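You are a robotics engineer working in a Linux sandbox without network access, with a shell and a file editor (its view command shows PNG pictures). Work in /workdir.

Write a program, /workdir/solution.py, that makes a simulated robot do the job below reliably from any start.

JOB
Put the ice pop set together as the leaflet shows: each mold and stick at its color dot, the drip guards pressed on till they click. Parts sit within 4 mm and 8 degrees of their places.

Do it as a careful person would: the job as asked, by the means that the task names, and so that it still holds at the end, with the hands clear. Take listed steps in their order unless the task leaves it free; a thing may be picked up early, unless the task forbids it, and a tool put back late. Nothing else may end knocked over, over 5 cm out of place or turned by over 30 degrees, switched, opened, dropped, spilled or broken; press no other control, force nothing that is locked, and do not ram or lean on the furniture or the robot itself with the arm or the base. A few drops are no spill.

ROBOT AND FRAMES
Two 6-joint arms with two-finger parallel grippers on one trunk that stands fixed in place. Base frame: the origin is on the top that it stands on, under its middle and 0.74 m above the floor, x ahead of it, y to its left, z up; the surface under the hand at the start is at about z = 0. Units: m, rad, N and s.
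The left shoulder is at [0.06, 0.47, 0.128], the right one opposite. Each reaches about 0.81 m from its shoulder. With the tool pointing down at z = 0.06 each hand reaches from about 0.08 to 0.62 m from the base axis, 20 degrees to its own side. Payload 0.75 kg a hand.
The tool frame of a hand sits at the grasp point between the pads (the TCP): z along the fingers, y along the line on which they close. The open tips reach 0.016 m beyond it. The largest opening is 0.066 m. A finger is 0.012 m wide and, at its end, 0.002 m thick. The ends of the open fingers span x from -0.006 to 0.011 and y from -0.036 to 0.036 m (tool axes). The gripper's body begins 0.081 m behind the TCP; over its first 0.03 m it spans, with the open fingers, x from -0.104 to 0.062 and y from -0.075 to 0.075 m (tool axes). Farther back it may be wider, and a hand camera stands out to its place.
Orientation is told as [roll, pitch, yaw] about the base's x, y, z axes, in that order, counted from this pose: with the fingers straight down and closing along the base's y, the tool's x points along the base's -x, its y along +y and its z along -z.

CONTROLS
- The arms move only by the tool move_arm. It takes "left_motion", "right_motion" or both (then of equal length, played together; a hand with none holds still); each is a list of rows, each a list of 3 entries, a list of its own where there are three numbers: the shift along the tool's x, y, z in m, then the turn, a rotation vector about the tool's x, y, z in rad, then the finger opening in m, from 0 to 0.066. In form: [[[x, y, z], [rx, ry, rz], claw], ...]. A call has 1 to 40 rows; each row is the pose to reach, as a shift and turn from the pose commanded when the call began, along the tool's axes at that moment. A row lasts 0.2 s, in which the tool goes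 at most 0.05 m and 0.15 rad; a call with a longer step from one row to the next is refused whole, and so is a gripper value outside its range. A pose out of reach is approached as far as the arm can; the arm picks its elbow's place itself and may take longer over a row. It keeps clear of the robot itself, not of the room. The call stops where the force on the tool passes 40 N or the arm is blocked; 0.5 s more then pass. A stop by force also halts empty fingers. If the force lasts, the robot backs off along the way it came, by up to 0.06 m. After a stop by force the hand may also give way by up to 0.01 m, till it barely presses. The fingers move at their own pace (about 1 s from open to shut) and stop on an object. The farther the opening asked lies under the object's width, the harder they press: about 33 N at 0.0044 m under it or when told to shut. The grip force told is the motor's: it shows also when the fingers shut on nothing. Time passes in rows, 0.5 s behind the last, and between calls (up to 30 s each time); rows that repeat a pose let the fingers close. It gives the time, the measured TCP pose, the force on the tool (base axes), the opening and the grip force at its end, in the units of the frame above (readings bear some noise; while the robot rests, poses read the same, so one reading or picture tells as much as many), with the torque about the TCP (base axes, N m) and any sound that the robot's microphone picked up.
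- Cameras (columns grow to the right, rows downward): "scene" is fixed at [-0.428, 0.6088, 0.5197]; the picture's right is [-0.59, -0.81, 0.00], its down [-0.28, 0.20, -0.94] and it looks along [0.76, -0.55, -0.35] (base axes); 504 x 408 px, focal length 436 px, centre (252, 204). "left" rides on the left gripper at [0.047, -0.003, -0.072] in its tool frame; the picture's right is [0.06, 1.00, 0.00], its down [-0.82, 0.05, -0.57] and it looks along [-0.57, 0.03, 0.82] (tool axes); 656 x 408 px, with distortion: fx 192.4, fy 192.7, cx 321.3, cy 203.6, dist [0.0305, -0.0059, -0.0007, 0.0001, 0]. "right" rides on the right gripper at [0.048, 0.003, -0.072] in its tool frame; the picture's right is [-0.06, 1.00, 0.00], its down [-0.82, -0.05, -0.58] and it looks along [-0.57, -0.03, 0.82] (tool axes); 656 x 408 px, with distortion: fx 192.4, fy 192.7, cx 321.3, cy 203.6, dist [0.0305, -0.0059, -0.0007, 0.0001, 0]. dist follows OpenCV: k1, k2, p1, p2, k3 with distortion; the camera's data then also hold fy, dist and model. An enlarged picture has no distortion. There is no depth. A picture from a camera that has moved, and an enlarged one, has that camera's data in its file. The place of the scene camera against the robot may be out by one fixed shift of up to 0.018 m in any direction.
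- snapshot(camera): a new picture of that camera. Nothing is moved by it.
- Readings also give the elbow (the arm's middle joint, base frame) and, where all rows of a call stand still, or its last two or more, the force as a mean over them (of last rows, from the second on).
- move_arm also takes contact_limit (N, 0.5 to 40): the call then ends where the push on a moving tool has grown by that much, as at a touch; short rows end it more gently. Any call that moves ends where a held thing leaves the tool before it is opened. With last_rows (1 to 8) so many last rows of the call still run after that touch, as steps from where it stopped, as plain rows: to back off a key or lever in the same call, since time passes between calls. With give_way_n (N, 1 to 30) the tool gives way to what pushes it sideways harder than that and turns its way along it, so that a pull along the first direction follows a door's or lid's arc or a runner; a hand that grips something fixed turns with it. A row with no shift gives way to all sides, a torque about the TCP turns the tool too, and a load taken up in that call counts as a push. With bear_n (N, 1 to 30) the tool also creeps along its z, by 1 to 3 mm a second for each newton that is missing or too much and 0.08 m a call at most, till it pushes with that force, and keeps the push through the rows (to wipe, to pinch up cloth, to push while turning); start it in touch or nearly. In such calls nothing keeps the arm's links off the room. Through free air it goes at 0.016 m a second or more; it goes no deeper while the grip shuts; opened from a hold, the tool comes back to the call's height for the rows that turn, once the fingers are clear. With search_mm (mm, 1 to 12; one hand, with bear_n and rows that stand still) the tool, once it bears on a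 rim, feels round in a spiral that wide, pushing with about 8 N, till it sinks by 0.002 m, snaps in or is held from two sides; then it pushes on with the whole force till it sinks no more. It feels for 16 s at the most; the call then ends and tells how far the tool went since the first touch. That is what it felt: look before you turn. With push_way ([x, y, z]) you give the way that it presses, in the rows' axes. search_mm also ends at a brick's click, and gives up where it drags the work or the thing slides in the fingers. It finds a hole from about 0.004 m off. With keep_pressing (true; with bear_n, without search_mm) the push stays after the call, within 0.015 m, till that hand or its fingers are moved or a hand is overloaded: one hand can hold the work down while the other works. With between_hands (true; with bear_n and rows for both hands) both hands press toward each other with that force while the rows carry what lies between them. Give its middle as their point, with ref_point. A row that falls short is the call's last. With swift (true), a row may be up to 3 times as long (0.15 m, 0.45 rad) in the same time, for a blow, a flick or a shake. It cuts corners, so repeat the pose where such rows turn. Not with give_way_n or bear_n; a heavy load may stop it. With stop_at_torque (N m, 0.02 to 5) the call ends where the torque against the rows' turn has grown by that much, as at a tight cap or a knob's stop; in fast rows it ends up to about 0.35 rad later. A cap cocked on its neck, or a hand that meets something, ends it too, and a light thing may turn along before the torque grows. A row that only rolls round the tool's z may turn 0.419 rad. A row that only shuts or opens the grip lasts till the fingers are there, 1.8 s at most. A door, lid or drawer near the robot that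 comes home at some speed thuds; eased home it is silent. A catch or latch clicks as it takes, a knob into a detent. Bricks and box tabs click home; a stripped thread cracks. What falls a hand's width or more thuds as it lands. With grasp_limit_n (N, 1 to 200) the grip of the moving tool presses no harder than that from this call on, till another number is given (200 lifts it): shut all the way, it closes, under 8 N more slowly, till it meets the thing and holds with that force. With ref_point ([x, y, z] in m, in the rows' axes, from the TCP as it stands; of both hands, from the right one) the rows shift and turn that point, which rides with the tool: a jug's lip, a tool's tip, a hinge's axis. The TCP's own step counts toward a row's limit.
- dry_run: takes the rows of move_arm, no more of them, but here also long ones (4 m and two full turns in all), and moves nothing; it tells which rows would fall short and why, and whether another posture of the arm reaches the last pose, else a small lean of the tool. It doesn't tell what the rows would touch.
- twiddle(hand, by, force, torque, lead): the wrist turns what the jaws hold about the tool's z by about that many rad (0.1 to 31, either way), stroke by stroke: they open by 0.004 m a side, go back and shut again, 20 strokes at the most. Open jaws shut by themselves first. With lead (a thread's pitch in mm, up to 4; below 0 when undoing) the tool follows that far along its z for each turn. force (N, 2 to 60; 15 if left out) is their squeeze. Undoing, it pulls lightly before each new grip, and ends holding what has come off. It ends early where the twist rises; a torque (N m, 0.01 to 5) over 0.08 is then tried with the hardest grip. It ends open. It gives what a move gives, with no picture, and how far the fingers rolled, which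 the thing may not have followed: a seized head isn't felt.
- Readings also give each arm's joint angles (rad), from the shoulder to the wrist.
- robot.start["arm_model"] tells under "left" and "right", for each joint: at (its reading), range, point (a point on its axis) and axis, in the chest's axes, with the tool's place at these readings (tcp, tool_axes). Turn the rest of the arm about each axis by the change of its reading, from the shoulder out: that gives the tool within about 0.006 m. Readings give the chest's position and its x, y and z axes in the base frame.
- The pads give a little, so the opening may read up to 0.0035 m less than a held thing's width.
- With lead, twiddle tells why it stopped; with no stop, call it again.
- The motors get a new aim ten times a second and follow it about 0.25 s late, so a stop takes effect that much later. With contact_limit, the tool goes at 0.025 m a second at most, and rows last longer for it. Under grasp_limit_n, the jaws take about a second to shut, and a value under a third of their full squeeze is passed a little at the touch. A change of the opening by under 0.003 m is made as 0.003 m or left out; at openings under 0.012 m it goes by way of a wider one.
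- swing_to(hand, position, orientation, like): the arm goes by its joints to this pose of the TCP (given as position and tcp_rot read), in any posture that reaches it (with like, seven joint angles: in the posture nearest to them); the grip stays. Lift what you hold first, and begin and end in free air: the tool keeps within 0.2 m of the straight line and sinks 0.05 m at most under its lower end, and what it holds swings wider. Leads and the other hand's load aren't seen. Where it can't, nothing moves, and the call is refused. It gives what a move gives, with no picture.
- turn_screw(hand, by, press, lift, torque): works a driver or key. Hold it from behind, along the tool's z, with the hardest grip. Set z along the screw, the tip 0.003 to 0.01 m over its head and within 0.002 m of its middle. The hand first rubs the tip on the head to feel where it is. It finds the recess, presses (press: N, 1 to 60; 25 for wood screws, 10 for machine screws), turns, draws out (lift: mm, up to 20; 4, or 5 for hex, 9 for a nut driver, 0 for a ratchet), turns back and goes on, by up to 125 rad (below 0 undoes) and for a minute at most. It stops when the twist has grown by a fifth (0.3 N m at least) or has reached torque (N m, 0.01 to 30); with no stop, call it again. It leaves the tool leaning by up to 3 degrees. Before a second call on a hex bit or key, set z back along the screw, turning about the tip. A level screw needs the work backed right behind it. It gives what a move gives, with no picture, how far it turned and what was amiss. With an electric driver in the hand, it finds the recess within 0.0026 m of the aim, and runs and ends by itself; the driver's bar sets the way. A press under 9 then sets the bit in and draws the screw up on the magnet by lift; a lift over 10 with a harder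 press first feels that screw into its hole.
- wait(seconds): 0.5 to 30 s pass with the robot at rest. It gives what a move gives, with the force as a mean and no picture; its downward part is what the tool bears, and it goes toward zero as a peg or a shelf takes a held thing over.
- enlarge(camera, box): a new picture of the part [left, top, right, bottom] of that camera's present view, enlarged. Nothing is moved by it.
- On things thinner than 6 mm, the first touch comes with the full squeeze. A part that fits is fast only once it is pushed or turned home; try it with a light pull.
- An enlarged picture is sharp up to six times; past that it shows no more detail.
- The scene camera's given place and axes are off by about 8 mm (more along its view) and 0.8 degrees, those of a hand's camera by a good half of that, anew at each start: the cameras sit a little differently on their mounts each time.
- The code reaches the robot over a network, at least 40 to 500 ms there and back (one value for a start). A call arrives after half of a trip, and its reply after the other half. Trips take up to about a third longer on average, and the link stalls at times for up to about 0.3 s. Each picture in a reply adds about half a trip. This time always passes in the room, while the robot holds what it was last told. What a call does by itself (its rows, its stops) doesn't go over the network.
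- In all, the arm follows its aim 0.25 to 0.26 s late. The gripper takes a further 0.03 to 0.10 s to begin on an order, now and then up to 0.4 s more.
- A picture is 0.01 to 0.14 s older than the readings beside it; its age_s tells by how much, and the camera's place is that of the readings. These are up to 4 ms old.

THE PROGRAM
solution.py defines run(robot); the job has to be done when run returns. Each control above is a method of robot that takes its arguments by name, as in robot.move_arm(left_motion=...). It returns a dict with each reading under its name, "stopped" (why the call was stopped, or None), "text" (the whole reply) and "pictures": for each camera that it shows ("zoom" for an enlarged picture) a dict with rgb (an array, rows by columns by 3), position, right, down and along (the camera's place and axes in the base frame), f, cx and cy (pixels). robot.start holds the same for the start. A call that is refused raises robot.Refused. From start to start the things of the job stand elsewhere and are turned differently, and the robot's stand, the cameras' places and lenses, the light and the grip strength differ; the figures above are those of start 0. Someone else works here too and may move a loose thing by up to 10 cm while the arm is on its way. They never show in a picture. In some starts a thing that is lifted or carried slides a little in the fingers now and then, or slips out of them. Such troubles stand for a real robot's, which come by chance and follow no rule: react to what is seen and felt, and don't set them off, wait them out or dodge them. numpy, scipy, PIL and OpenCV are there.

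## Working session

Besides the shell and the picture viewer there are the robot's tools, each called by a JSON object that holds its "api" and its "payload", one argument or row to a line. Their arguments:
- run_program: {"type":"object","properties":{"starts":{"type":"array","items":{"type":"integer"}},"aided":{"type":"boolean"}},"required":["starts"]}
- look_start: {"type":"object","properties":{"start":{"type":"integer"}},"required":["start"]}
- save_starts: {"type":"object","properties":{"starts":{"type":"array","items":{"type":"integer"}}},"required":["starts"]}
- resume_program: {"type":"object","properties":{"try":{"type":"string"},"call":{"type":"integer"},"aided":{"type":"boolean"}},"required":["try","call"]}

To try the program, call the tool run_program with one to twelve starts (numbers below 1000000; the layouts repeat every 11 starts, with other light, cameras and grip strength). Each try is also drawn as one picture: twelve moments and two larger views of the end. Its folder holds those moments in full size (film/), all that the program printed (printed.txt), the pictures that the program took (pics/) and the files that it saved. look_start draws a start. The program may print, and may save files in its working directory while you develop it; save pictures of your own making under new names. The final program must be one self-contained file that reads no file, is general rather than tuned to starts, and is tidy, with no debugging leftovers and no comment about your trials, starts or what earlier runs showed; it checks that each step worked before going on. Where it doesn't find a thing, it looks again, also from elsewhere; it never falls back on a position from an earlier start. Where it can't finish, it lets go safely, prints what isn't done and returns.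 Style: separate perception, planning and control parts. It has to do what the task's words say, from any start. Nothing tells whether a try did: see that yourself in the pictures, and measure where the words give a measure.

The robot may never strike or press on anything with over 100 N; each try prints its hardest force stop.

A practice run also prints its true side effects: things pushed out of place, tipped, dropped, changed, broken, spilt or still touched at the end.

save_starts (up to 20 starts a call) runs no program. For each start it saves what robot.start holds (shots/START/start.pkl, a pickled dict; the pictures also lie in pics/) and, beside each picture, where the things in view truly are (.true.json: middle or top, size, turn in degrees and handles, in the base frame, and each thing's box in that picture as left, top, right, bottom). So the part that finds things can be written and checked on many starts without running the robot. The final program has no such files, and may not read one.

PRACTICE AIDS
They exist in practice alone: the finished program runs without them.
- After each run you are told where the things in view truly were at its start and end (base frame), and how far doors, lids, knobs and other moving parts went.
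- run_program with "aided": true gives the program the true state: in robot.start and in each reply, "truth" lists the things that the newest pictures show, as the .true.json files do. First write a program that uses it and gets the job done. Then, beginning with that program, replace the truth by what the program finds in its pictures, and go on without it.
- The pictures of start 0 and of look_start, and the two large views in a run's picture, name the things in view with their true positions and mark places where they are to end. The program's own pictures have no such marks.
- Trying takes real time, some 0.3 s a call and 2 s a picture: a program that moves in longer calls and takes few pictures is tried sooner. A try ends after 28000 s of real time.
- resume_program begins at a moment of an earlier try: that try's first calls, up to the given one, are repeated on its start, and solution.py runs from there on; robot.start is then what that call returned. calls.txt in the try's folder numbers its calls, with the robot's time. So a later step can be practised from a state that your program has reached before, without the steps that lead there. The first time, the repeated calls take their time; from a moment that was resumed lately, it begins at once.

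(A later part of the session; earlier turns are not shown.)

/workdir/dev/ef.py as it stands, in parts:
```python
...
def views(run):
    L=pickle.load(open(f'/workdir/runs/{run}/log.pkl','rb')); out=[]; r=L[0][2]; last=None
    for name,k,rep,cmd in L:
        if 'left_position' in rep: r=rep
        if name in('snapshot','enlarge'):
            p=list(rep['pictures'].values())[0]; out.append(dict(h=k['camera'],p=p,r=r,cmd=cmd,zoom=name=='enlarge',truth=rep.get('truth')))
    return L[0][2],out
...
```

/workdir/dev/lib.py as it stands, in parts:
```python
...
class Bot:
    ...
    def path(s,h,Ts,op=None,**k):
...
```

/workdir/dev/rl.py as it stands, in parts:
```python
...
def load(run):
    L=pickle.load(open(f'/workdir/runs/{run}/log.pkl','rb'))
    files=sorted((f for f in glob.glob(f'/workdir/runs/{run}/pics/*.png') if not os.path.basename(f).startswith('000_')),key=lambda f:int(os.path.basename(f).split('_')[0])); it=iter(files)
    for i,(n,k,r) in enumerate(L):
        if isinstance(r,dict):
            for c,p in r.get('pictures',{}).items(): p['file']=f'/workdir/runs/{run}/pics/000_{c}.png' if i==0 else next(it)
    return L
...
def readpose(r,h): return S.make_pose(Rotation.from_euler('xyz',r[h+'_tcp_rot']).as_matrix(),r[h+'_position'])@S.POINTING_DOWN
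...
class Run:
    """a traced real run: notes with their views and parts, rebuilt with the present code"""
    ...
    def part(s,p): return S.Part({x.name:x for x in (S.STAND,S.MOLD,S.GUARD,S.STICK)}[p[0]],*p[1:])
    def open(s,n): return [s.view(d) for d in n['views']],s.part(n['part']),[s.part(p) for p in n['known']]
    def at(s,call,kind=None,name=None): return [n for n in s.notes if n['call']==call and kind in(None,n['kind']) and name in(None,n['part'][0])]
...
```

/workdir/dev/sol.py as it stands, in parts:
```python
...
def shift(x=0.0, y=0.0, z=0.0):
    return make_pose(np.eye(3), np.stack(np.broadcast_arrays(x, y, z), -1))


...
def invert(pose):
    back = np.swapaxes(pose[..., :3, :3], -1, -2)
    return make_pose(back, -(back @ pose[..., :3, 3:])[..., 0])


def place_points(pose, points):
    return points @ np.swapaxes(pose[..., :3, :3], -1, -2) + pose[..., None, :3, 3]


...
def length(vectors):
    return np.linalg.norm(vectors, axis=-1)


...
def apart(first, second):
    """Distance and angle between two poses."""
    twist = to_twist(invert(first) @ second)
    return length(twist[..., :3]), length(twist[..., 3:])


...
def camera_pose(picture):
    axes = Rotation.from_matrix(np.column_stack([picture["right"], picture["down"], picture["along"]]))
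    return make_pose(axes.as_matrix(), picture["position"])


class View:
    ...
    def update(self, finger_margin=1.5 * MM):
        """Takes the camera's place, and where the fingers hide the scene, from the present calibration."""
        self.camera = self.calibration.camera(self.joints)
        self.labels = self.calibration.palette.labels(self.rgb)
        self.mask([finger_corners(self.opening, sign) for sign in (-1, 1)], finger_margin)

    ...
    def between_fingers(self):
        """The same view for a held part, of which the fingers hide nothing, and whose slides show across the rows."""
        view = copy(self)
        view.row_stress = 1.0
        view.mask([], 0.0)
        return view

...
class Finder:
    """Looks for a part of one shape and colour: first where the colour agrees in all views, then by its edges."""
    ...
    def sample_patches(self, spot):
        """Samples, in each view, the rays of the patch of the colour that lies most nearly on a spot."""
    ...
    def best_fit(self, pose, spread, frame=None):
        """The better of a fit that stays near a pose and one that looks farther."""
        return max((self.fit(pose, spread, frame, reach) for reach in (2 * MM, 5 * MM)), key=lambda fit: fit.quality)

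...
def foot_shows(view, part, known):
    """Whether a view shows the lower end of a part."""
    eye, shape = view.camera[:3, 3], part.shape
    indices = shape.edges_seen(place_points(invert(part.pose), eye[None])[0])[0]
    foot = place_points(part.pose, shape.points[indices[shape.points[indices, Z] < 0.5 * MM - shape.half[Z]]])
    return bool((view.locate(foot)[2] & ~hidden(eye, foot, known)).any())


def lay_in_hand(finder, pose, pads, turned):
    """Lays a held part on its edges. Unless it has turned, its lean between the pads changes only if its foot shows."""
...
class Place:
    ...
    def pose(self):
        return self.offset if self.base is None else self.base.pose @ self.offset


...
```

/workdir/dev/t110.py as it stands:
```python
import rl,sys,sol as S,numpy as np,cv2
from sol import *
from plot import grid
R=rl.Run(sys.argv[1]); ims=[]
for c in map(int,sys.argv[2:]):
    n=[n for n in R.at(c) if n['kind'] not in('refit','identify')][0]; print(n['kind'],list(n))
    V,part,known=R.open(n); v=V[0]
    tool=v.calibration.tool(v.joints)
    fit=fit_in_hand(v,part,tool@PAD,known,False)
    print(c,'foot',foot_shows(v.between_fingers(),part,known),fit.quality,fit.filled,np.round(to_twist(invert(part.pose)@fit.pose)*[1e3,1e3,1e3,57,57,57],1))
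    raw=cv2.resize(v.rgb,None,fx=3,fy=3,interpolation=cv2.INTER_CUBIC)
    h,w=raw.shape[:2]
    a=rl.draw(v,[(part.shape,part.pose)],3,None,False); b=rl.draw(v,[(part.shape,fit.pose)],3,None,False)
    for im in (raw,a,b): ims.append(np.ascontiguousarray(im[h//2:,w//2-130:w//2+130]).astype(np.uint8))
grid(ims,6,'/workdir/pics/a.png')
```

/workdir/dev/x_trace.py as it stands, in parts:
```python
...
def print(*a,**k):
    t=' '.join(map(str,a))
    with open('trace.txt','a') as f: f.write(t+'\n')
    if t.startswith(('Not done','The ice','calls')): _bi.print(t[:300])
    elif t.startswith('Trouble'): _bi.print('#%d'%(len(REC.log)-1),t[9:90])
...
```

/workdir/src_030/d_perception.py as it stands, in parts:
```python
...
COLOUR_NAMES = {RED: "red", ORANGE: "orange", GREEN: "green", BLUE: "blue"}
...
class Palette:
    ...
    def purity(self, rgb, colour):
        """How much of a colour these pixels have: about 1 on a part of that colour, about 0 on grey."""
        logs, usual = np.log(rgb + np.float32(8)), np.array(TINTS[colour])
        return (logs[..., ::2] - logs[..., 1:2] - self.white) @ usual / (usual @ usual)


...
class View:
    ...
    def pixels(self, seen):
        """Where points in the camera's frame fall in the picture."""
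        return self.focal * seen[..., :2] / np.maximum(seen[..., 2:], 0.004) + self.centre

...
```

```bash
cd /workdir/dev; export OMP_NUM_THREADS=1; cat > t111.py <<'E'
"""collect in-hand stick notes with truth; print errors of recorded fits by lean"""
import rl,sys,glob,os,pickle,sol as S,numpy as np
from sol import *
out=[]
for d in sorted(sum((glob.glob('/workdir/runs/%s_*'%p) for p in ('026','027','029','030')),[])):
    R=rl.Run(os.path.basename(d)+'' ) if False else None
    name=os.path.basename(d)
    class RR(rl.Run):
        def __init__(s,run):
            s.run=run; s.L=rl.load(run); s.notes=pickle.load(open(f'/workdir/runs/{run}/notes.pkl','rb')); st=s.L[0][2]
            s.mount={h:S.invert(rl.readpose(st,h))@S.camera_pose(st['pictures'][h]) for h in S.SIDES}
    R=RR(name)
    for n in R.notes:
        if n['kind']!='hand' or n['part'][0]!='stick': continue
        p0=R.part(n['part']).pose; p=n['pose']; v=n['views'][0]
        tr=[t for t in R.L[n['call']][2].get('truth') or [] if t['name']=='ice pop stick']
        if not tr: continue
        t=min(tr,key=lambda t:length(np.array(t['centre'])-p[:3,3]))
        if length(np.array(t['centre'])-p[:3,3])>.03: continue
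        g=invert(p0)@n['pads']; lean=np.degrees(np.arccos(-g[2,2])); wide=abs(g[1,1])>.7
        tl=lambda p:np.degrees(np.arccos(np.clip(p[2,2],-1,1)))
        out.append(dict(run=name,call=n['call'],lean=lean,wide=wide,z=p[2,3],t0=tl(p0),t1=tl(p),tt=t['tilt'],q=n['q'],dz0=p0[2,3]-t['centre'][2],dz1=p[2,3]-t['centre'][2]))
pickle.dump(out,open('t111.pkl','wb'))
o=[x for x in out if x['z']>.145 and x['t0']<45]
print(len(out),len(o))
for lab,sel in (('normal',lambda x:x['lean']<40),('steep w10',lambda x:x['lean']>=40 and not x['wide']),('steep w22',lambda x:x['lean']>=40 and x['wide'])):
    s=[x for x in o if sel(x)]; e0=np.array([abs(x['t0']-x['tt']) for x in s]); e1=np.array([abs(x['t1']-x['tt']) for x in s])
    print(lab,len(s),'prior >1.5:',(e0>1.5).sum(),'fit >1.5:',(e1>1.5).sum())
    for x in s:
        if abs(x['t1']-x['tt'])>1.5 or abs(x['t0']-x['tt'])>1.5: print('   ',x['run'],x['call'],'lean %.0f prior %.1f fit %.1f true %d q %.2f dz %.1f %.1f'%(x['lean'],x['t0'],x['t1'],x['tt'],x['q'],x['dz0']*1e3,x['dz1']*1e3))
E
python t111.py
```

```text
633 417
normal 367 prior >1.5: 42 fit >1.5: 20
    026_start10 421 lean 30 prior 0.2 fit 1.7 true 2 q 0.86 dz -1.5 0.2
    026_start10 445 lean 20 prior 0.1 fit 1.3 true 2 q 0.89 dz 1.0 -1.1
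    026_start10 467 lean 30 prior 0.1 fit 3.7 true 5 q 0.86 dz 0.8 -1.2
    026_start14 398 lean 20 prior 0.4 fit 1.1 true 2 q 0.79 dz -1.1 -1.0
    026_start14 422 lean 20 prior 0.3 fit 2.3 true 2 q 0.75 dz -0.6 -0.3
    026_start14 460 lean 20 prior 0.1 fit 2.7 true 1 q 0.78 dz -0.5 -0.5
    026_start17 568 lean 20 prior 0.3 fit 0.7 true 2 q 0.84 dz -3.4 -0.3
    026_start17 592 lean 20 prior 0.1 fit 0.8 true 2 q 0.84 dz 0.3 -0.7
    026_start17 616 lean 20 prior 0.2 fit 1.0 true 2 q 0.86 dz -0.6 -1.1
    026_start23 451 lean 13 prior 0.1 fit 0.1 true 2 q 0.89 dz -2.6 -2.6
    026_start23 468 lean 12 prior 0.2 fit 0.4 true 2 q 0.86 dz -4.0 -3.0
    026_start26 316 lean 12 prior 0.4 fit 1.6 true 0 q 0.88 dz -3.1 -2.7
    026_start26 369 lean 13 prior 0.1 fit 0.1 true 2 q 0.93 dz -1.6 -1.5
    026_start26 386 lean 12 prior 0.2 fit 0.4 true 2 q 0.92 dz -3.4 -2.3
    026_start28 470 lean 12 prior 0.1 fit 1.9 true 3 q 0.80 dz 0.8 -1.3
    026_start28 475 lean 14 prior 0.1 fit 0.1 true 2 q 0.76 dz -1.8 -1.1
    026_start28 480 lean 14 prior 0.2 fit 2.9 true 2 q 0.81 dz -0.6 -2.4
    026_start33 425 lean 20 prior 0.2 fit 2.8 true 2 q 0.93 dz -1.1 -1.6
    027_start34 474 lean 12 prior 0.3 fit 0.2 true 2 q 0.88 dz -2.4 -2.2
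    027_start37 353 lean 13 prior 0.1 fit 0.1 true 2 q 0.88 dz -2.1 -2.1
    027_start37 399 lean 12 prior 0.3 fit 0.2 true 2 q 0.89 dz -2.1 -2.1
    027_start40 397 lean 12 prior 0.2 fit 0.2 true 2 q 0.86 dz -1.5 -1.4
    027_start44 362 lean 20 prior 0.3 fit 0.8 true 2 q 0.95 dz -0.4 -1.0
    027_start44 408 lean 20 prior 0.1 fit 3.0 true 1 q 0.90 dz -1.6 -1.7
    027_start44 415 lean 23 prior 0.1 fit 0.3 true 2 q 0.89 dz -1.4 -1.3
    029_start1 443 lean 12 prior 0.2 fit 0.4 true 2 q 0.93 dz -1.6 -1.5
    029_start10 480 lean 20 prior 0.1 fit 0.8 true 2 q 0.88 dz -1.6 -1.1
    029_start10 503 lean 30 prior 0.2 fit 2.7 true 3 q 0.87 dz 0.1 -0.2
    029_start10 527 lean 30 prior 0.4 fit 2.5 true 3 q 0.84 dz -2.3 0.5
    029_start3 423 lean 20 prior 0.3 fit 3.5 true 3 q 0.78 dz -1.0 -1.2
    029_start3 469 lean 20 prior 0.2 fit 2.8 true 2 q 0.75 dz -3.1 -0.3
    029_start4 431 lean 13 prior 0.3 fit 0.2 true 2 q 0.92 dz -1.9 -1.8
    029_start4 473 lean 14 prior 0.3 fit 1.6 true 2 q 0.87 dz -2.1 -2.7
    029_start7 395 lean 20 prior 0.2 fit 1.1 true 3 q 0.87 dz 0.5 -1.8
    030_start10 398 lean 30 prior 0.2 fit 2.5 true 3 q 0.84 dz -2.8 -0.3
    030_start10 420 lean 30 prior 0.1 fit 1.8 true 2 q 0.89 dz -1.6 0.5
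    030_start12 435 lean 12 prior 0.2 fit 1.5 true 0 q 0.93 dz -1.3 -1.6
    030_start14 442 lean 20 prior 0.2 fit 5.4 true 2 q 0.72 dz -3.1 0.6
    030_start14 449 lean 15 prior 0.0 fit 0.1 true 4 q 0.82 dz 1.0 0.3
    030_start15 341 lean 13 prior 0.3 fit 0.3 true 2 q 0.90 dz -1.0 -1.0
    030_start15 387 lean 13 prior 0.5 fit 0.7 true 2 q 0.92 dz -0.8 -0.8
    030_start16 381 lean 30 prior 0.2 fit 1.5 true 2 q 0.90 dz -2.1 -0.6
    030_start16 410 lean 20 prior 0.1 fit 0.9 true 2 q 0.90 dz -1.6 -1.2
    030_start4 393 lean 14 prior 0.3 fit 0.9 true 2 q 0.86 dz -1.9 -1.8
    030_start7 419 lean 30 prior 0.1 fit 3.0 true 4 q 0.82 dz 1.0 -0.2
    030_start8 431 lean 20 prior 0.1 fit 0.9 true 2 q 0.88 dz -1.8 -1.1
steep w10 17 prior >1.5: 11 fit >1.5: 11
    030_start1 551 lean 53 prior 0.0 fit 1.2 true 2 q 0.86 dz -3.9 -0.1
    030_start12 576 lean 58 prior 0.1 fit 5.4 true 0 q 0.84 dz -0.8 4.2
    030_start12 583 lean 53 prior 0.3 fit 0.3 true 5 q 0.76 dz 3.2 3.7
    030_start12 588 lean 53 prior 0.4 fit 0.6 true 7 q 0.74 dz 4.1 5.6
    030_start12 593 lean 53 prior 0.1 fit 0.1 true 7 q 0.76 dz 6.3 6.3
    030_start12 598 lean 53 prior 0.1 fit 0.2 true 8 q 0.76 dz 5.3 6.3
    030_start12 605 lean 53 prior 0.8 fit 0.9 true 8 q 0.79 dz 6.9 7.8
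    030_start12 610 lean 53 prior 0.4 fit 0.5 true 11 q 0.78 dz 7.5 8.9
    030_start12 617 lean 53 prior 1.0 fit 1.0 true 11 q 0.71 dz 8.7 10.0
    030_start12 622 lean 53 prior 0.3 fit 0.4 true 14 q 0.70 dz 9.4 10.5
    030_start12 629 lean 53 prior 1.1 fit 1.1 true 15 q 0.70 dz 9.8 11.1
    030_start12 636 lean 53 prior 1.0 fit 1.0 true 18 q 0.70 dz 10.7 12.8
steep w22 33 prior >1.5: 14 fit >1.5: 13
    029_start6 686 lean 58 prior 0.2 fit 4.5 true 3 q 0.74 dz 0.2 0.6
    029_start6 693 lean 54 prior 0.2 fit 0.9 true 2 q 0.91 dz -0.0 0.5
    030_start0 537 lean 51 prior 0.1 fit 0.2 true 3 q 0.78 dz -0.6 -0.2
    030_start0 542 lean 51 prior 0.0 fit 1.8 true 3 q 0.87 dz 0.2 -0.2
    030_start12 525 lean 53 prior 0.1 fit 10.7 true 1 q 0.58 dz 0.8 14.8
    030_start12 528 lean 42 prior 0.5 fit 10.5 true 14 q 0.62 dz 13.8 25.6
    030_start13 437 lean 53 prior 0.1 fit 0.7 true 11 q 0.61 dz -1.1 -10.6
    030_start13 440 lean 53 prior 0.1 fit 0.3 true 11 q 0.44 dz -10.0 -21.2
    030_start13 443 lean 53 prior 0.2 fit 0.5 true 11 q 0.00 dz -10.2 -7.6
    030_start13 446 lean 53 prior 0.2 fit 0.9 true 11 q 0.46 dz -10.1 -23.9
    030_start13 449 lean 53 prior 0.1 fit 0.2 true 11 q 0.44 dz -10.6 -26.3
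    030_start13 452 lean 53 prior 0.1 fit 0.4 true 11 q 0.45 dz -10.1 -24.4
    030_start13 455 lean 53 prior 0.0 fit 0.2 true 11 q 0.55 dz -10.0 -17.0
    030_start13 458 lean 53 prior 0.1 fit 0.2 true 11 q 0.00 dz -17.4 -15.3
    030_start2 530 lean 53 prior 0.2 fit 3.3 true 1 q 0.82 dz 1.4 3.4
    030_start2 537 lean 50 prior 0.2 fit 0.2 true 2 q 0.80 dz 3.3 3.7
```

```bash
cd /workdir/dev; export OMP_NUM_THREADS=1; sed -n 1,58p ../src/d_perception.py; cat > t112.py <<'E'
import rl,sys,sol as S,numpy as np,cv2
from sol import *
np.set_printoptions(linewidth=220,precision=2,suppress=True)
for a in sys.argv[1:]:
    run,c=a.split(':'); c=int(c); R=rl.Run(run)
    n=[n for n in R.at(c) if n['kind']=='hand'][0]
    V,part,known=R.open(n); v=V[0]
    pts=place_points(invert(v.camera)@part.pose,np.array([(0,0,z) for z in np.linspace(0.013,-0.09,26)]))
    u=v.pixels(pts).round().astype(int); u=np.clip(u,0,np.array(v.free.shape[::-1])-1)
    rgb=cv2.GaussianBlur(v.rgb,(0,0),.5)[u[:,1],u[:,0]]
    print(a,COLOUR_NAMES[part.colour],'tip at index 17'); print(v.calibration.palette.purity(rgb,part.colour)); print(rgb.mean(1).round().astype(int))
E
python t112.py 030_start12:576 030_start12:525 030_start14:442 030_start2:530 029_start6:686; python t110.py 030_start12 525 528
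```

```text
# ---------------------------------------------------------------------------------------------------------------------
# Perception
# ---------------------------------------------------------------------------------------------------------------------

NEAR_BOX, WIDE_BOX = (130, 0, 526, 246), (60, 0, 596, 333)
UNSEEN, DARK, OTHER, TABLE, WOOD, WHITE, RED, ORANGE, GREEN, BLUE = range(10)
UNDECIDED = 0.58
VIEW_PLAY = 0.5 * MM
TINTS = {RED: (1.3, -0.05), ORANGE: (0.55, -0.85), GREEN: (-0.55, -0.7), BLUE: (-0.55, 0.45)}
COLOUR_NAMES = {RED: "red", ORANGE: "orange", GREEN: "green", BLUE: "blue"}


def tints(rgb, blur=1.0):
    """For each pixel the logarithms of red over green and of blue over green, and of the brightest of the three."""
    logs = np.log(cv2.GaussianBlur(rgb, (0, 0), blur).astype(np.float32) + 8)
    return logs[..., ::2] - logs[..., 1:2], logs.max(-1)


class Palette:
    """The tint of the table in one camera, as its views show it, and that of white things, which follows from it."""
    USUAL_TABLE = (-0.085, -0.075)
    BETWEEN_ARMS = np.stack(combinations(np.arange(-0.05, 0.45, 0.005), np.arange(-0.5, 0.5, 0.005), [0.0]), -1)

    def __init__(self, views=()):
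        samples = [[self.USUAL_TABLE] * 20]
        for view in views:
            row, column, shown = view.locate(self.BETWEEN_ARMS)
            samples.append(tints(view.rgb)[0][row[shown], column[shown]])
        red, blue = np.vstack(samples).T
        greenish, steps = (red + blue < -0.06) & (np.abs(red - blue) < 0.25), np.arange(-0.5, 0.5, 0.01)
        counts = cv2.GaussianBlur(np.histogram2d(red[greenish], blue[greenish], bins=steps)[0], (0, 0), 2.5)
        self.table = steps[list(np.unravel_index(counts.argmax(), counts.shape))] + 0.005
        self.white = (self.table[0] - self.table[1] + 0.03) * np.array([0.5, -0.5])

    def labels(self, rgb):
        tint, light = tints(rgb)
        red, blue = np.moveaxis(tint - np.float32(self.white), -1, 0)
        smooth = cv2.blur(tint, (3, 3))
        # Lamps and shadows shift a tint between warm and cool, but hardly between green and magenta.
        metric = np.array([[1 / 0.2, 1 / 0.07], [-1 / 0.2, 1 / 0.07]], np.float32)
        from_table, from_white = [length((smooth - np.float32(centre)) @ metric) for centre in (self.table, self.white)]
        greenish = (from_table < from_white) & (from_table < 2.6)
        beige = (smooth - np.float32(self.table)) @ np.float32([1, -1]) > 0.18
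        reddest_wood = 0.57 - 0.31 * np.exp(np.minimum(light - 5.55, 0) / 0.45)
        rules = {DARK: light < np.log(np.where(red > 0.3, 50, 36)), RED: (red > 0.35) & (blue > 0.1 - 0.68 * red),
                 GREEN: (red < -0.2) & (blue < -0.3), BLUE: (red < 0.05) & (blue > np.maximum(0.18, red + 0.43)),
                 ORANGE: (red > reddest_wood) & (blue < -0.4 * red), WOOD: (red > 0.06) & (blue < -0.22) & (red - blue > 0.34),
                 TABLE: greenish & ~beige, WHITE: ~greenish & (from_white < 2.4)}
        return np.select(list(rules.values()), list(rules), OTHER).astype(np.uint8)

    def purity(self, rgb, colour):
        """How much of a colour these pixels have: about 1 on a part of that colour, about 0 on grey."""
        logs, usual = np.log(rgb + np.float32(8)), np.array(TINTS[colour])
        return (logs[..., ::2] - logs[..., 1:2] - self.white) @ usual / (usual @ usual)


def camera_pose(picture):
    axes = Rotation.from_matrix(np.column_stack([picture["right"], picture["down"], picture["along"]]))
030_start12:576 blue tip at index 17
[ 0.3   0.35  0.3   0.24  0.25  0.2   0.17  0.13  0.31  0.31  0.29  0.25  0.24  0.25  0.23  0.19  0.13  0.15  0.11  0.15  0.13  0.09 -0.04 -0.05 -0.04 -0.05]
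[ 49  54  59  63  71  77  89 111  74  75  78  80  79  77  73  79  82  80  94 102 106  92  76 116 203 196]
030_start12:525 blue tip at index 17
[ 0.37  0.37  0.37  0.35  0.31  0.29  0.27  0.23  0.23  0.21  0.18  0.16  0.12  0.1   0.07  0.06  0.04  0.05  0.01 -0.02 -0.05 -0.05 -0.06 -0.06 -0.07 -0.06]
[ 51  54  58  59  70  74  80  86  83  90  97  98 102 103 107 119 119  97  98   5 110 211 202 202 202 202]
030_start14:442 blue tip at index 17
[ 0.76  0.75  0.7   0.43  0.71  0.76  0.73  0.66  0.65  0.58  0.55  0.4   0.39  0.35  0.31  0.27  0.26  0.22 -0.05 -0.14 -0.11 -0.1  -0.08 -0.07 -0.12 -0.17]
[ 43  44  47  61  44  47  51  55  54  55  56  57  59  61  64  67  71  73 114 146 159 168 177 183 104  66]
030_start2:530 blue tip at index 17
[ 0.86  0.77  0.72  0.58  0.49  0.44  0.42  0.39  0.32  0.32  0.29  0.26  0.26  0.23  0.1  -0.   -0.01 -0.01  0.01 -0.   -0.02 -0.01 -0.02 -0.02 -0.    0.01]
[ 59  52  50  46  45  46  44  49  53  54  58  61  60  57  62  24  36   5   2  22 104  97  99 107 105 101]
029_start6:686 red tip at index 17
[ 0.57  0.57  0.54  0.52  0.48  0.46  0.42  0.38  0.37  0.33  0.3   0.29  0.25  0.2   0.04  0.05  0.11  0.16  0.04 -0.01 -0.01 -0.01 -0.    0.02  0.03  0.03]
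[ 41  41  48  53  55  58  64  67  72  79  87  89  96 108 204  47  45  24  30 231 222 218 205 133 114 105]
hand ['kind', 'pose', 'q', 'views', 'part', 'known', 'call', 'pads']
525 foot True 0.5764387562876223 0.17254174091746516 [  0.1   1.3  14.    0.1 -10.7   0.7]
hand ['kind', 'pose', 'q', 'views', 'part', 'known', 'call', 'pads']
528 foot True 0.6159303239199448 0.8145896774597758 [-8.1  0.  11.8 -1.3 10.7 -0.9]
```

View /workdir/pics/a.png

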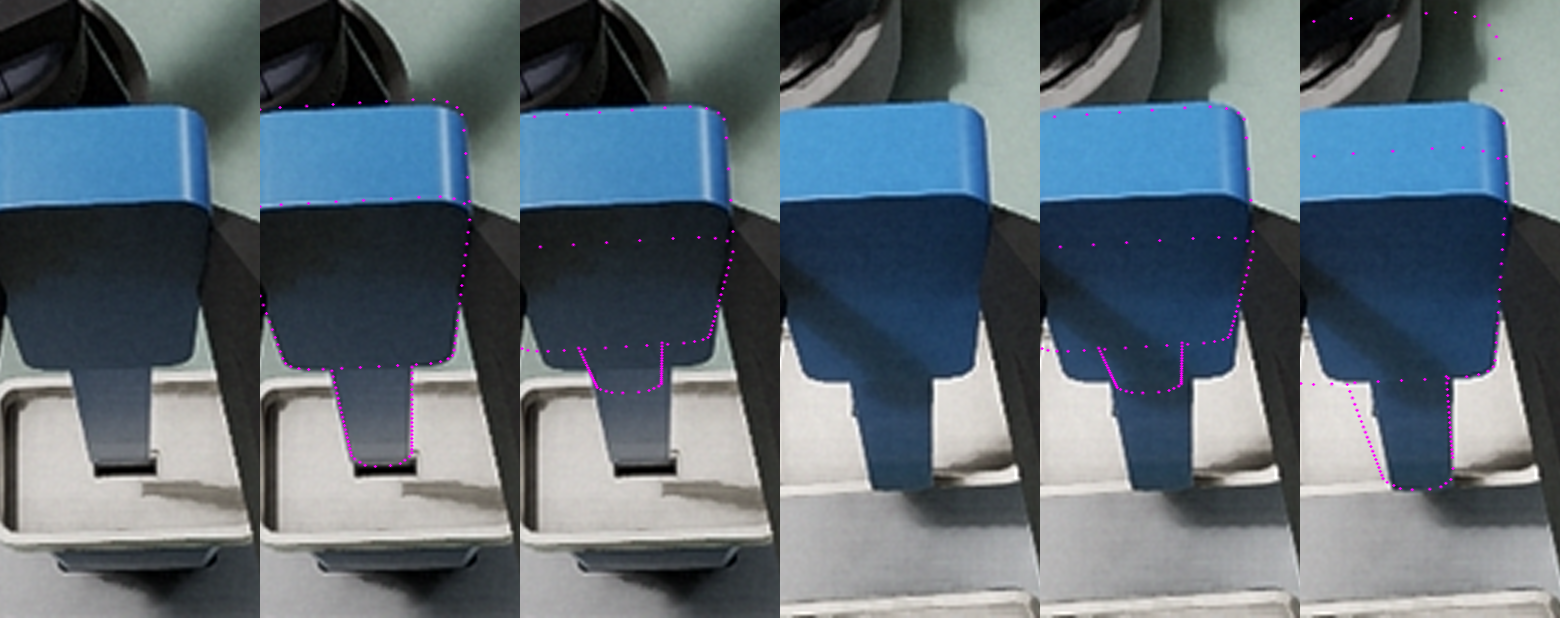

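```bash
cd /workdir/dev; export OMP_NUM_THREADS=1; cat > t113.py <<'E'
"""plain vs follow_blade fits for all in-hand stick notes"""
import rl,sys,glob,os,pickle,sol as S,numpy as np
from sol import *
class RR(rl.Run):
    def __init__(s,run):
        s.run=run; s.L=rl.load(run); s.notes=pickle.load(open(f'/workdir/runs/{run}/notes.pkl','rb')); st=s.L[0][2]
        s.mount={h:S.invert(rl.readpose(st,h))@S.camera_pose(st['pictures'][h]) for h in S.SIDES}
def cases():
    recs=[x for x in pickle.load(open('t111.pkl','rb')) if x['z']>.145 and x['t0']<45]; R=None
    for x in recs:
        if R is None or R.run!=x['run']: R=RR(x['run'])
        n=[n for n in R.at(x['call']) if n['kind']=='hand'][0]; V,part,known=R.open(n)
        yield x,V[0],part,known,n['pads']
tl=lambda p:np.degrees(np.arccos(np.clip(p[2,2],-1,1)))
if __name__=='__main__':
    out=[]
    for x,v,part,known,pads in cases():
        F=Finder(part.shape,part.colour,[v.between_fingers()],known); F.sample_patches(pads[:3,3])
        if not foot_shows(F.views[0],part,known): continue
        plain=F.best_fit(part.pose,(0.0015,0.001,0.0015,0.015,1e-4,0.015),pads)
        fol=lay_in_hand(F,part.pose,pads,False)
        tip=lambda p:v.pixels((invert(v.camera)@p@shift(z=-.056))[:3,3]); mid=v.pixels((invert(v.camera)@part.pose@shift(z=.03))[:3,3])
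        x.update(qp=plain.quality,qf=fol.quality,tp=tl(plain.pose),tf=tl(fol.pose),longer=length(tip(fol.pose)-mid)-length(tip(plain.pose)-mid),ang=np.degrees(apart(plain.pose,fol.pose)[1]))
        out.append(x)
    pickle.dump(out,open('t113.pkl','wb'))
    print(len(out))
    for x in sorted(out,key=lambda x:x['qf']-x['qp']):
        if x['ang']>1.5: print(x['run'],x['call'],'lean %.0f w%d  q plain %.2f follow %.2f | tilt plain %.1f follow %.1f true %d | longer %.1f px ang %.1f'%(x['lean'],x['wide'],x['qp'],x['qf'],x['tp'],x['tf'],x['tt'],x['longer'],x['ang']))
E
python t113.py
```

```text
194
030_start12 525 lean 53 w1  q plain 0.84 follow 0.00 | tilt plain 0.4 follow 12.7 true 1 | longer -24.3 px ang 12.7
030_start0 532 lean 53 w1  q plain 0.90 follow 0.76 | tilt plain 0.3 follow 2.0 true 1 | longer -6.2 px ang 2.2
030_start2 530 lean 53 w1  q plain 0.81 follow 0.73 | tilt plain 0.5 follow 3.3 true 1 | longer -10.5 px ang 3.5
030_start12 576 lean 58 w0  q plain 0.89 follow 0.84 | tilt plain 0.1 follow 5.4 true 0 | longer -12.2 px ang 5.5
026_start14 422 lean 20 w0  q plain 0.79 follow 0.75 | tilt plain 0.4 follow 2.3 true 2 | longer -7.2 px ang 2.7
029_start6 686 lean 58 w1  q plain 0.76 follow 0.74 | tilt plain 0.5 follow 4.5 true 3 | longer -14.4 px ang 4.5
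030_start14 442 lean 20 w0  q plain 0.74 follow 0.72 | tilt plain 0.3 follow 5.4 true 2 | longer -14.3 px ang 5.2
030_start12 528 lean 42 w1  q plain 0.58 follow 0.55 | tilt plain 0.4 follow 16.0 true 14 | longer 34.1 px ang 16.4
026_start14 460 lean 20 w0  q plain 0.79 follow 0.78 | tilt plain 0.2 follow 2.7 true 1 | longer 8.1 px ang 2.8
026_start28 447 lean 20 w0  q plain 0.78 follow 0.77 | tilt plain 0.6 follow 1.1 true 0 | longer -3.3 px ang 1.8
026_start28 480 lean 14 w0  q plain 0.81 follow 0.81 | tilt plain 0.4 follow 2.9 true 2 | longer 7.2 px ang 2.8
026_start6 385 lean 20 w0  q plain 0.86 follow 0.88 | tilt plain 0.3 follow 1.9 true 1 | longer 5.6 px ang 1.8
030_start15 358 lean 12 w0  q plain 0.85 follow 0.89 | tilt plain 0.2 follow 1.9 true 1 | longer 5.2 px ang 1.7
030_start0 434 lean 20 w0  q plain 0.84 follow 0.88 | tilt plain 0.4 follow 1.8 true 1 | longer 5.1 px ang 1.7
027_start44 408 lean 20 w0  q plain 0.86 follow 0.90 | tilt plain 0.3 follow 3.0 true 1 | longer 8.3 px ang 3.0
027_start37 324 lean 12 w0  q plain 0.84 follow 0.88 | tilt plain 0.1 follow 2.0 true 1 | longer 5.5 px ang 2.0
029_start4 468 lean 12 w0  q plain 0.82 follow 0.87 | tilt plain 0.0 follow 2.0 true 1 | longer 5.3 px ang 2.0
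026_start26 340 lean 12 w0  q plain 0.78 follow 0.83 | tilt plain 0.2 follow 1.9 true 1 | longer 5.0 px ang 1.7
029_start3 469 lean 20 w0  q plain 0.71 follow 0.75 | tilt plain 0.7 follow 2.8 true 2 | longer -8.6 px ang 3.0
026_start33 425 lean 20 w0  q plain 0.88 follow 0.93 | tilt plain 0.1 follow 2.8 true 2 | longer 8.2 px ang 2.7
030_start4 388 lean 12 w0  q plain 0.84 follow 0.89 | tilt plain 0.4 follow 2.1 true 1 | longer 5.3 px ang 2.0
029_start3 423 lean 20 w0  q plain 0.73 follow 0.78 | tilt plain 0.6 follow 3.5 true 3 | longer 9.9 px ang 3.3
027_start40 339 lean 20 w0  q plain 0.81 follow 0.88 | tilt plain 0.6 follow 2.1 true 1 | longer 4.8 px ang 2.0
030_start7 419 lean 30 w0  q plain 0.75 follow 0.82 | tilt plain 0.1 follow 3.0 true 4 | longer -11.7 px ang 3.2
029_start4 473 lean 14 w0  q plain 0.80 follow 0.87 | tilt plain 0.3 follow 1.6 true 2 | longer 4.6 px ang 1.8
026_start10 421 lean 30 w0  q plain 0.79 follow 0.86 | tilt plain 0.2 follow 1.7 true 2 | longer -5.8 px ang 1.5
026_start28 470 lean 12 w0  q plain 0.73 follow 0.80 | tilt plain 1.2 follow 1.9 true 3 | longer 3.9 px ang 2.0
030_start14 680 lean 12 w0  q plain 0.74 follow 0.82 | tilt plain 0.5 follow 2.2 true 1 | longer 6.5 px ang 2.4
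030_start10 398 lean 30 w0  q plain 0.76 follow 0.84 | tilt plain 0.6 follow 2.5 true 3 | longer -7.5 px ang 2.4
029_start10 527 lean 30 w0  q plain 0.76 follow 0.84 | tilt plain 0.4 follow 2.5 true 3 | longer -8.0 px ang 2.1
029_start11 668 lean 58 w1  q plain 0.69 follow 0.78 | tilt plain 0.2 follow 1.3 true 1 | longer 3.9 px ang 1.6
029_start10 503 lean 30 w0  q plain 0.77 follow 0.87 | tilt plain 0.2 follow 2.7 true 3 | longer -9.4 px ang 2.5
026_start10 467 lean 30 w0  q plain 0.77 follow 0.86 | tilt plain 0.3 follow 3.7 true 5 | longer -13.0 px ang 3.6
030_start0 542 lean 51 w1  q plain 0.75 follow 0.87 | tilt plain 0.0 follow 1.8 true 3 | longer 5.7 px ang 1.8
```

```bash
cd /workdir/dev; export OMP_NUM_THREADS=1; python - <<'E'
import rl,glob,os,numpy as np,collections
c=collections.Counter()
for d in sorted(glob.glob('../runs/030_*')):
    L=rl.load(os.path.basename(d))
    for n,a,r in L:
        if isinstance(r,dict):
            for s in('left','right'):
                if r.get(s+'_grasp_force',0)>15 and r[s+'_opening']<.013: c[round(r[s+'_opening']*1e3*2)/2]+=1
print(sorted(c.items()))
E
cat realdrops.py; cat x_drop.py; cat all.sh; sed -n 1,60p drops.py
```

```text
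[(0.0, 52), (8.5, 163), (9.0, 452)]
"""the real stick drops of run 029 in planner-only states"""
import rl,pickle,os,drops,state,sol as S,numpy as np,copy
from sol import *
CASES=((0,378),(1,468),(2,419),(4,458),(7,427),(8,411),(10,470))
def poses():
    if not os.path.exists('out/realdrops.pkl'):
        D={}
        for s,c in CASES:
            R=rl.Run('029_start%d'%s if s!=1 else '029_start1'); n=R.at(c,'identify')[-1]; D[s]=(n['pose'],n['part'][1],[p for p in n['known'] if p[0]=='stand'][0][2])
        pickle.dump(D,open('out/realdrops.pkl','wb'))
    return pickle.load(open('out/realdrops.pkl','rb'))
def case(s):
    pose,colour,stand=poses()[s]; job=state.load(drops.RUNS[(s-1)%11][0],int(drops.RUNS[(s-1)%11][1])); job.scout.views=job.scout.map_views=[]; sc=job.scene
    slot=list(sc.dots).index(colour)
    for sh in STEPS:
        for k in range(4):
            c=[p for p in sc.parts if p.shape is sh and p.colour==sc.colour(sh,k) and not p.fixed]
            if not c: c=[Part(sh,sc.colour(sh,k),np.eye(4))]; sc.parts+=c
            if sh is STICK and k==slot: part=c[0]; continue
            c[0].pose=sc.seat(sh,k); c[0].slot=k
    d=sc.stand.pose[:3,3]-stand[:3,3]; part.pose=shift(*d)@pose; job.planner.random=np.random.default_rng(0)
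    return job,part,d
if __name__=='__main__':
    for s,_ in CASES:
        job,part,d=case(s); print(s,np.round(d*1e3),np.round(part.pose[:3,3]*1e3),'can grip',job.planner.can_grip(part),drops.trial(job,STICK,part),flush=True)
def _install_drops(robot):
    rng=np.random.default_rng(int(abs(robot.start['left_position'][0])*1e4+abs(robot.start['right_position'][1])*1e7+robot.start['pictures']['scene']['rgb'].sum()))
    todo={sh:int(rng.integers(1,5)) for sh,p in ((MOLD,DROP_P[0]),(GUARD,DROP_P[1]),(STICK,DROP_P[2])) if rng.random()<p}; count={}; box=[]
    old_init,old_call,old_move=Arms.__init__,Link.call,Arms.move
    def init(s,r): old_init(s,r); box.append(s)
    def move(s,arm,joints,opening=WIDEST):
        t=s.carried
        if s.holds(arm) and not hasattr(t,'counted'):
            t.counted=True; sh=t.part.shape; count[sh]=count.get(sh,0)+1; s.drop_now=count[sh]==todo.get(sh)
        try: return old_move(s,arm,joints,opening)
        finally: s.drop_now=False
    def call(s,name,**k):
        if name=='move_arm' and box and getattr(box[0],'drop_now',False):
            key=list(k)[0]; rows=k[key]; t=box[0].carried; box[0].drop_now=False; n=max(2,int((len(rows)-3)*rng.uniform(.1,.6)))
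            old_call(s,name,**{key:rows[:n]}); r=dict(old_call(s,name,**{key:[[[0,0,0],[0,0,0],min(.066,t.width+.014)]]}))
            print('Trouble: INJECTED drop of %s row %d/%d at %s'%(describe(t.part.shape,t.part.colour),n,len(rows),np.round(r[t.side+'_position'],3)))
            r['stopped']='the held thing left the tool'; return r
        return old_call(s,name,**k)
    Arms.__init__,Link.call,Arms.move=init,call,move
DROP_P=(.4,.6,1.)
_run1=run
def run(robot):
    _install_drops(robot); _run1(robot)
#!/bin/bash
# all.sh tag "options" starts...
export OMP_NUM_THREADS=1 OPENBLAS_NUM_THREADS=1; tag=$1; opt=$2; shift; shift; mkdir -p out
printf '%s\n' "$@" | xargs -P 2 -I{} sh -c "timeout 1500 python sim.py {} $opt > out/$tag{}.txt 2>&1"
for n in "$@"; do echo "== $n"; grep -E "Trouble|RESULT|Not done|Error|SLIPS|MOVED" out/$tag$n.txt | sed 's/np.float64//g' | cut -c1-200 | uniq -c | tail -8; done
"""drops.py shape N [layout indices]: planner-only recovery of parts dropped at random"""
import sys, state, sol as S, numpy as np, time, copy, pickle
from sol import *
RUNS=[l.split() for l in open('firstplan.txt')]
SH={'mold':MOLD,'guard':GUARD,'stick':STICK}
WAYS={MOLD:[(Y,87.2),(Y,87.2),(Y,-87.2),(X,87.7),(X,-87.7),(X,180),(X,0)],GUARD:[(X,0),(X,180),(X,180),(X,180),(Y,90),(X,90)],STICK:[(Y,'f'),(Y,'f'),(Y,'f'),(X,'f')]}
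def rest_of(shape,way):
    if way[1]!='f': return shape.resting(turn(way[0],way[1]*DEG))
    return shape.resting(turn(way[0],90*DEG))
def setup(job,shape,rng,base):
    sc=job.scene; sc.parts=[copy(p) for p in base]; slot=rng.integers(4)
    for sh in STEPS:
        for s in range(4):
            c=[p for p in sc.parts if p.shape is sh and p.colour==sc.colour(sh,s) and not p.fixed]
            if sh is shape and s==slot: continue
            if not c: c=[Part(sh,sc.colour(sh,s),np.eye(4))]; sc.parts+=c
            p=c[rng.integers(len(c))]; p.pose=sc.seat(sh,s); p.slot=s
        if sh is shape: break
    c=[p for p in sc.parts if p.shape is shape and p.colour==sc.colour(shape,slot) and not p.fixed]
    if not c: return None
    part=c[0]; a,b=part.pose[:2,3],sc.seat(shape,slot)[:2,3]
    for _ in range(300):
        way=WAYS[shape][rng.integers(len(WAYS[shape]))]; xy=a+(b-a)*rng.uniform()+rng.normal(0,.035,2)
        P=shift(*xy)@turn(Z,rng.uniform(0,7))@rest_of(shape,way)
        C=place_points(P,np.vstack([shape.corners,shape.filling]))
        boards=[k for k in sc.ground.boards if k.half[2]==BOARD_TOP]
        if any(k.distance(C*(1,1,0)).max()<0 for k in boards): P=shift(z=BOARD_TOP)@P; C=C+(0,0,BOARD_TOP)
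        if all(k.distance(C).min()>-1e-4 for k in sc.blocks(part)+FIXED_BLOCKS) and sc.ground.gaps(C).min()>0.0 and sc.ground.gaps(C+(0,0,1)).min()>.075:
            part.pose=P; return part,slot,way
def lie(p):
    z=p.pose[2,:3]; k=np.argmax(np.abs(z)); return '+-'[int(z[k]<0)]+'xyz'[k]
def trial(job,shape,part,verbose=False):
    pl=job.planner; pl.troubles=1; steps=[]
    for it in range(6):
        t0=time.time(); plan=shape is MOLD and pl.draw_out(part)
        if plan:
            T=part.pose@plan[1]; part.pose=T@plan[2]@invert(T)@part.pose; steps.append('draw'); continue
        t=pl.next_transfer(shape)
        if t is None: return False,steps+['none']
        if t.rest is None: return True,steps+['seat %.0f (%.0fs)'%(t.cost,time.time()-t0)]
        part.pose=t.rest.pose; steps.append('%s %.0f (%.0fs)'%(lie(part),t.cost,time.time()-t0))
    return False,steps
def case(i,shape,k,cache={}):
    if i not in cache: job=state.load(RUNS[i][0],int(RUNS[i][1])); job.scout.views=job.scout.map_views=[]; cache[i]=job,list(job.scene.parts)
    job,base=cache[i]; r=setup(job,shape,np.random.default_rng([i,k]),base); job.planner.random=np.random.default_rng(0)
    return job,r
if __name__=='__main__':
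    shape=SH[sys.argv[1]]; N=int(sys.argv[2]); good=n=0
    for i in map(int,sys.argv[3:]) if len(sys.argv)>3 else range(11):
        for k in range(N):
            job,r=case(i,shape,k)
            if r is None: continue
            part,slot,way=r; at=(part.pose[:3,3]*1000).round().astype(int); l=lie(part); ok,steps=trial(job,shape,part); good+=ok; n+=1
            print('ok  ' if ok else 'FAIL',i,k,l,at,' | '.join(steps),flush=True)
    print('RESULT',sys.argv[1],good,n)
```

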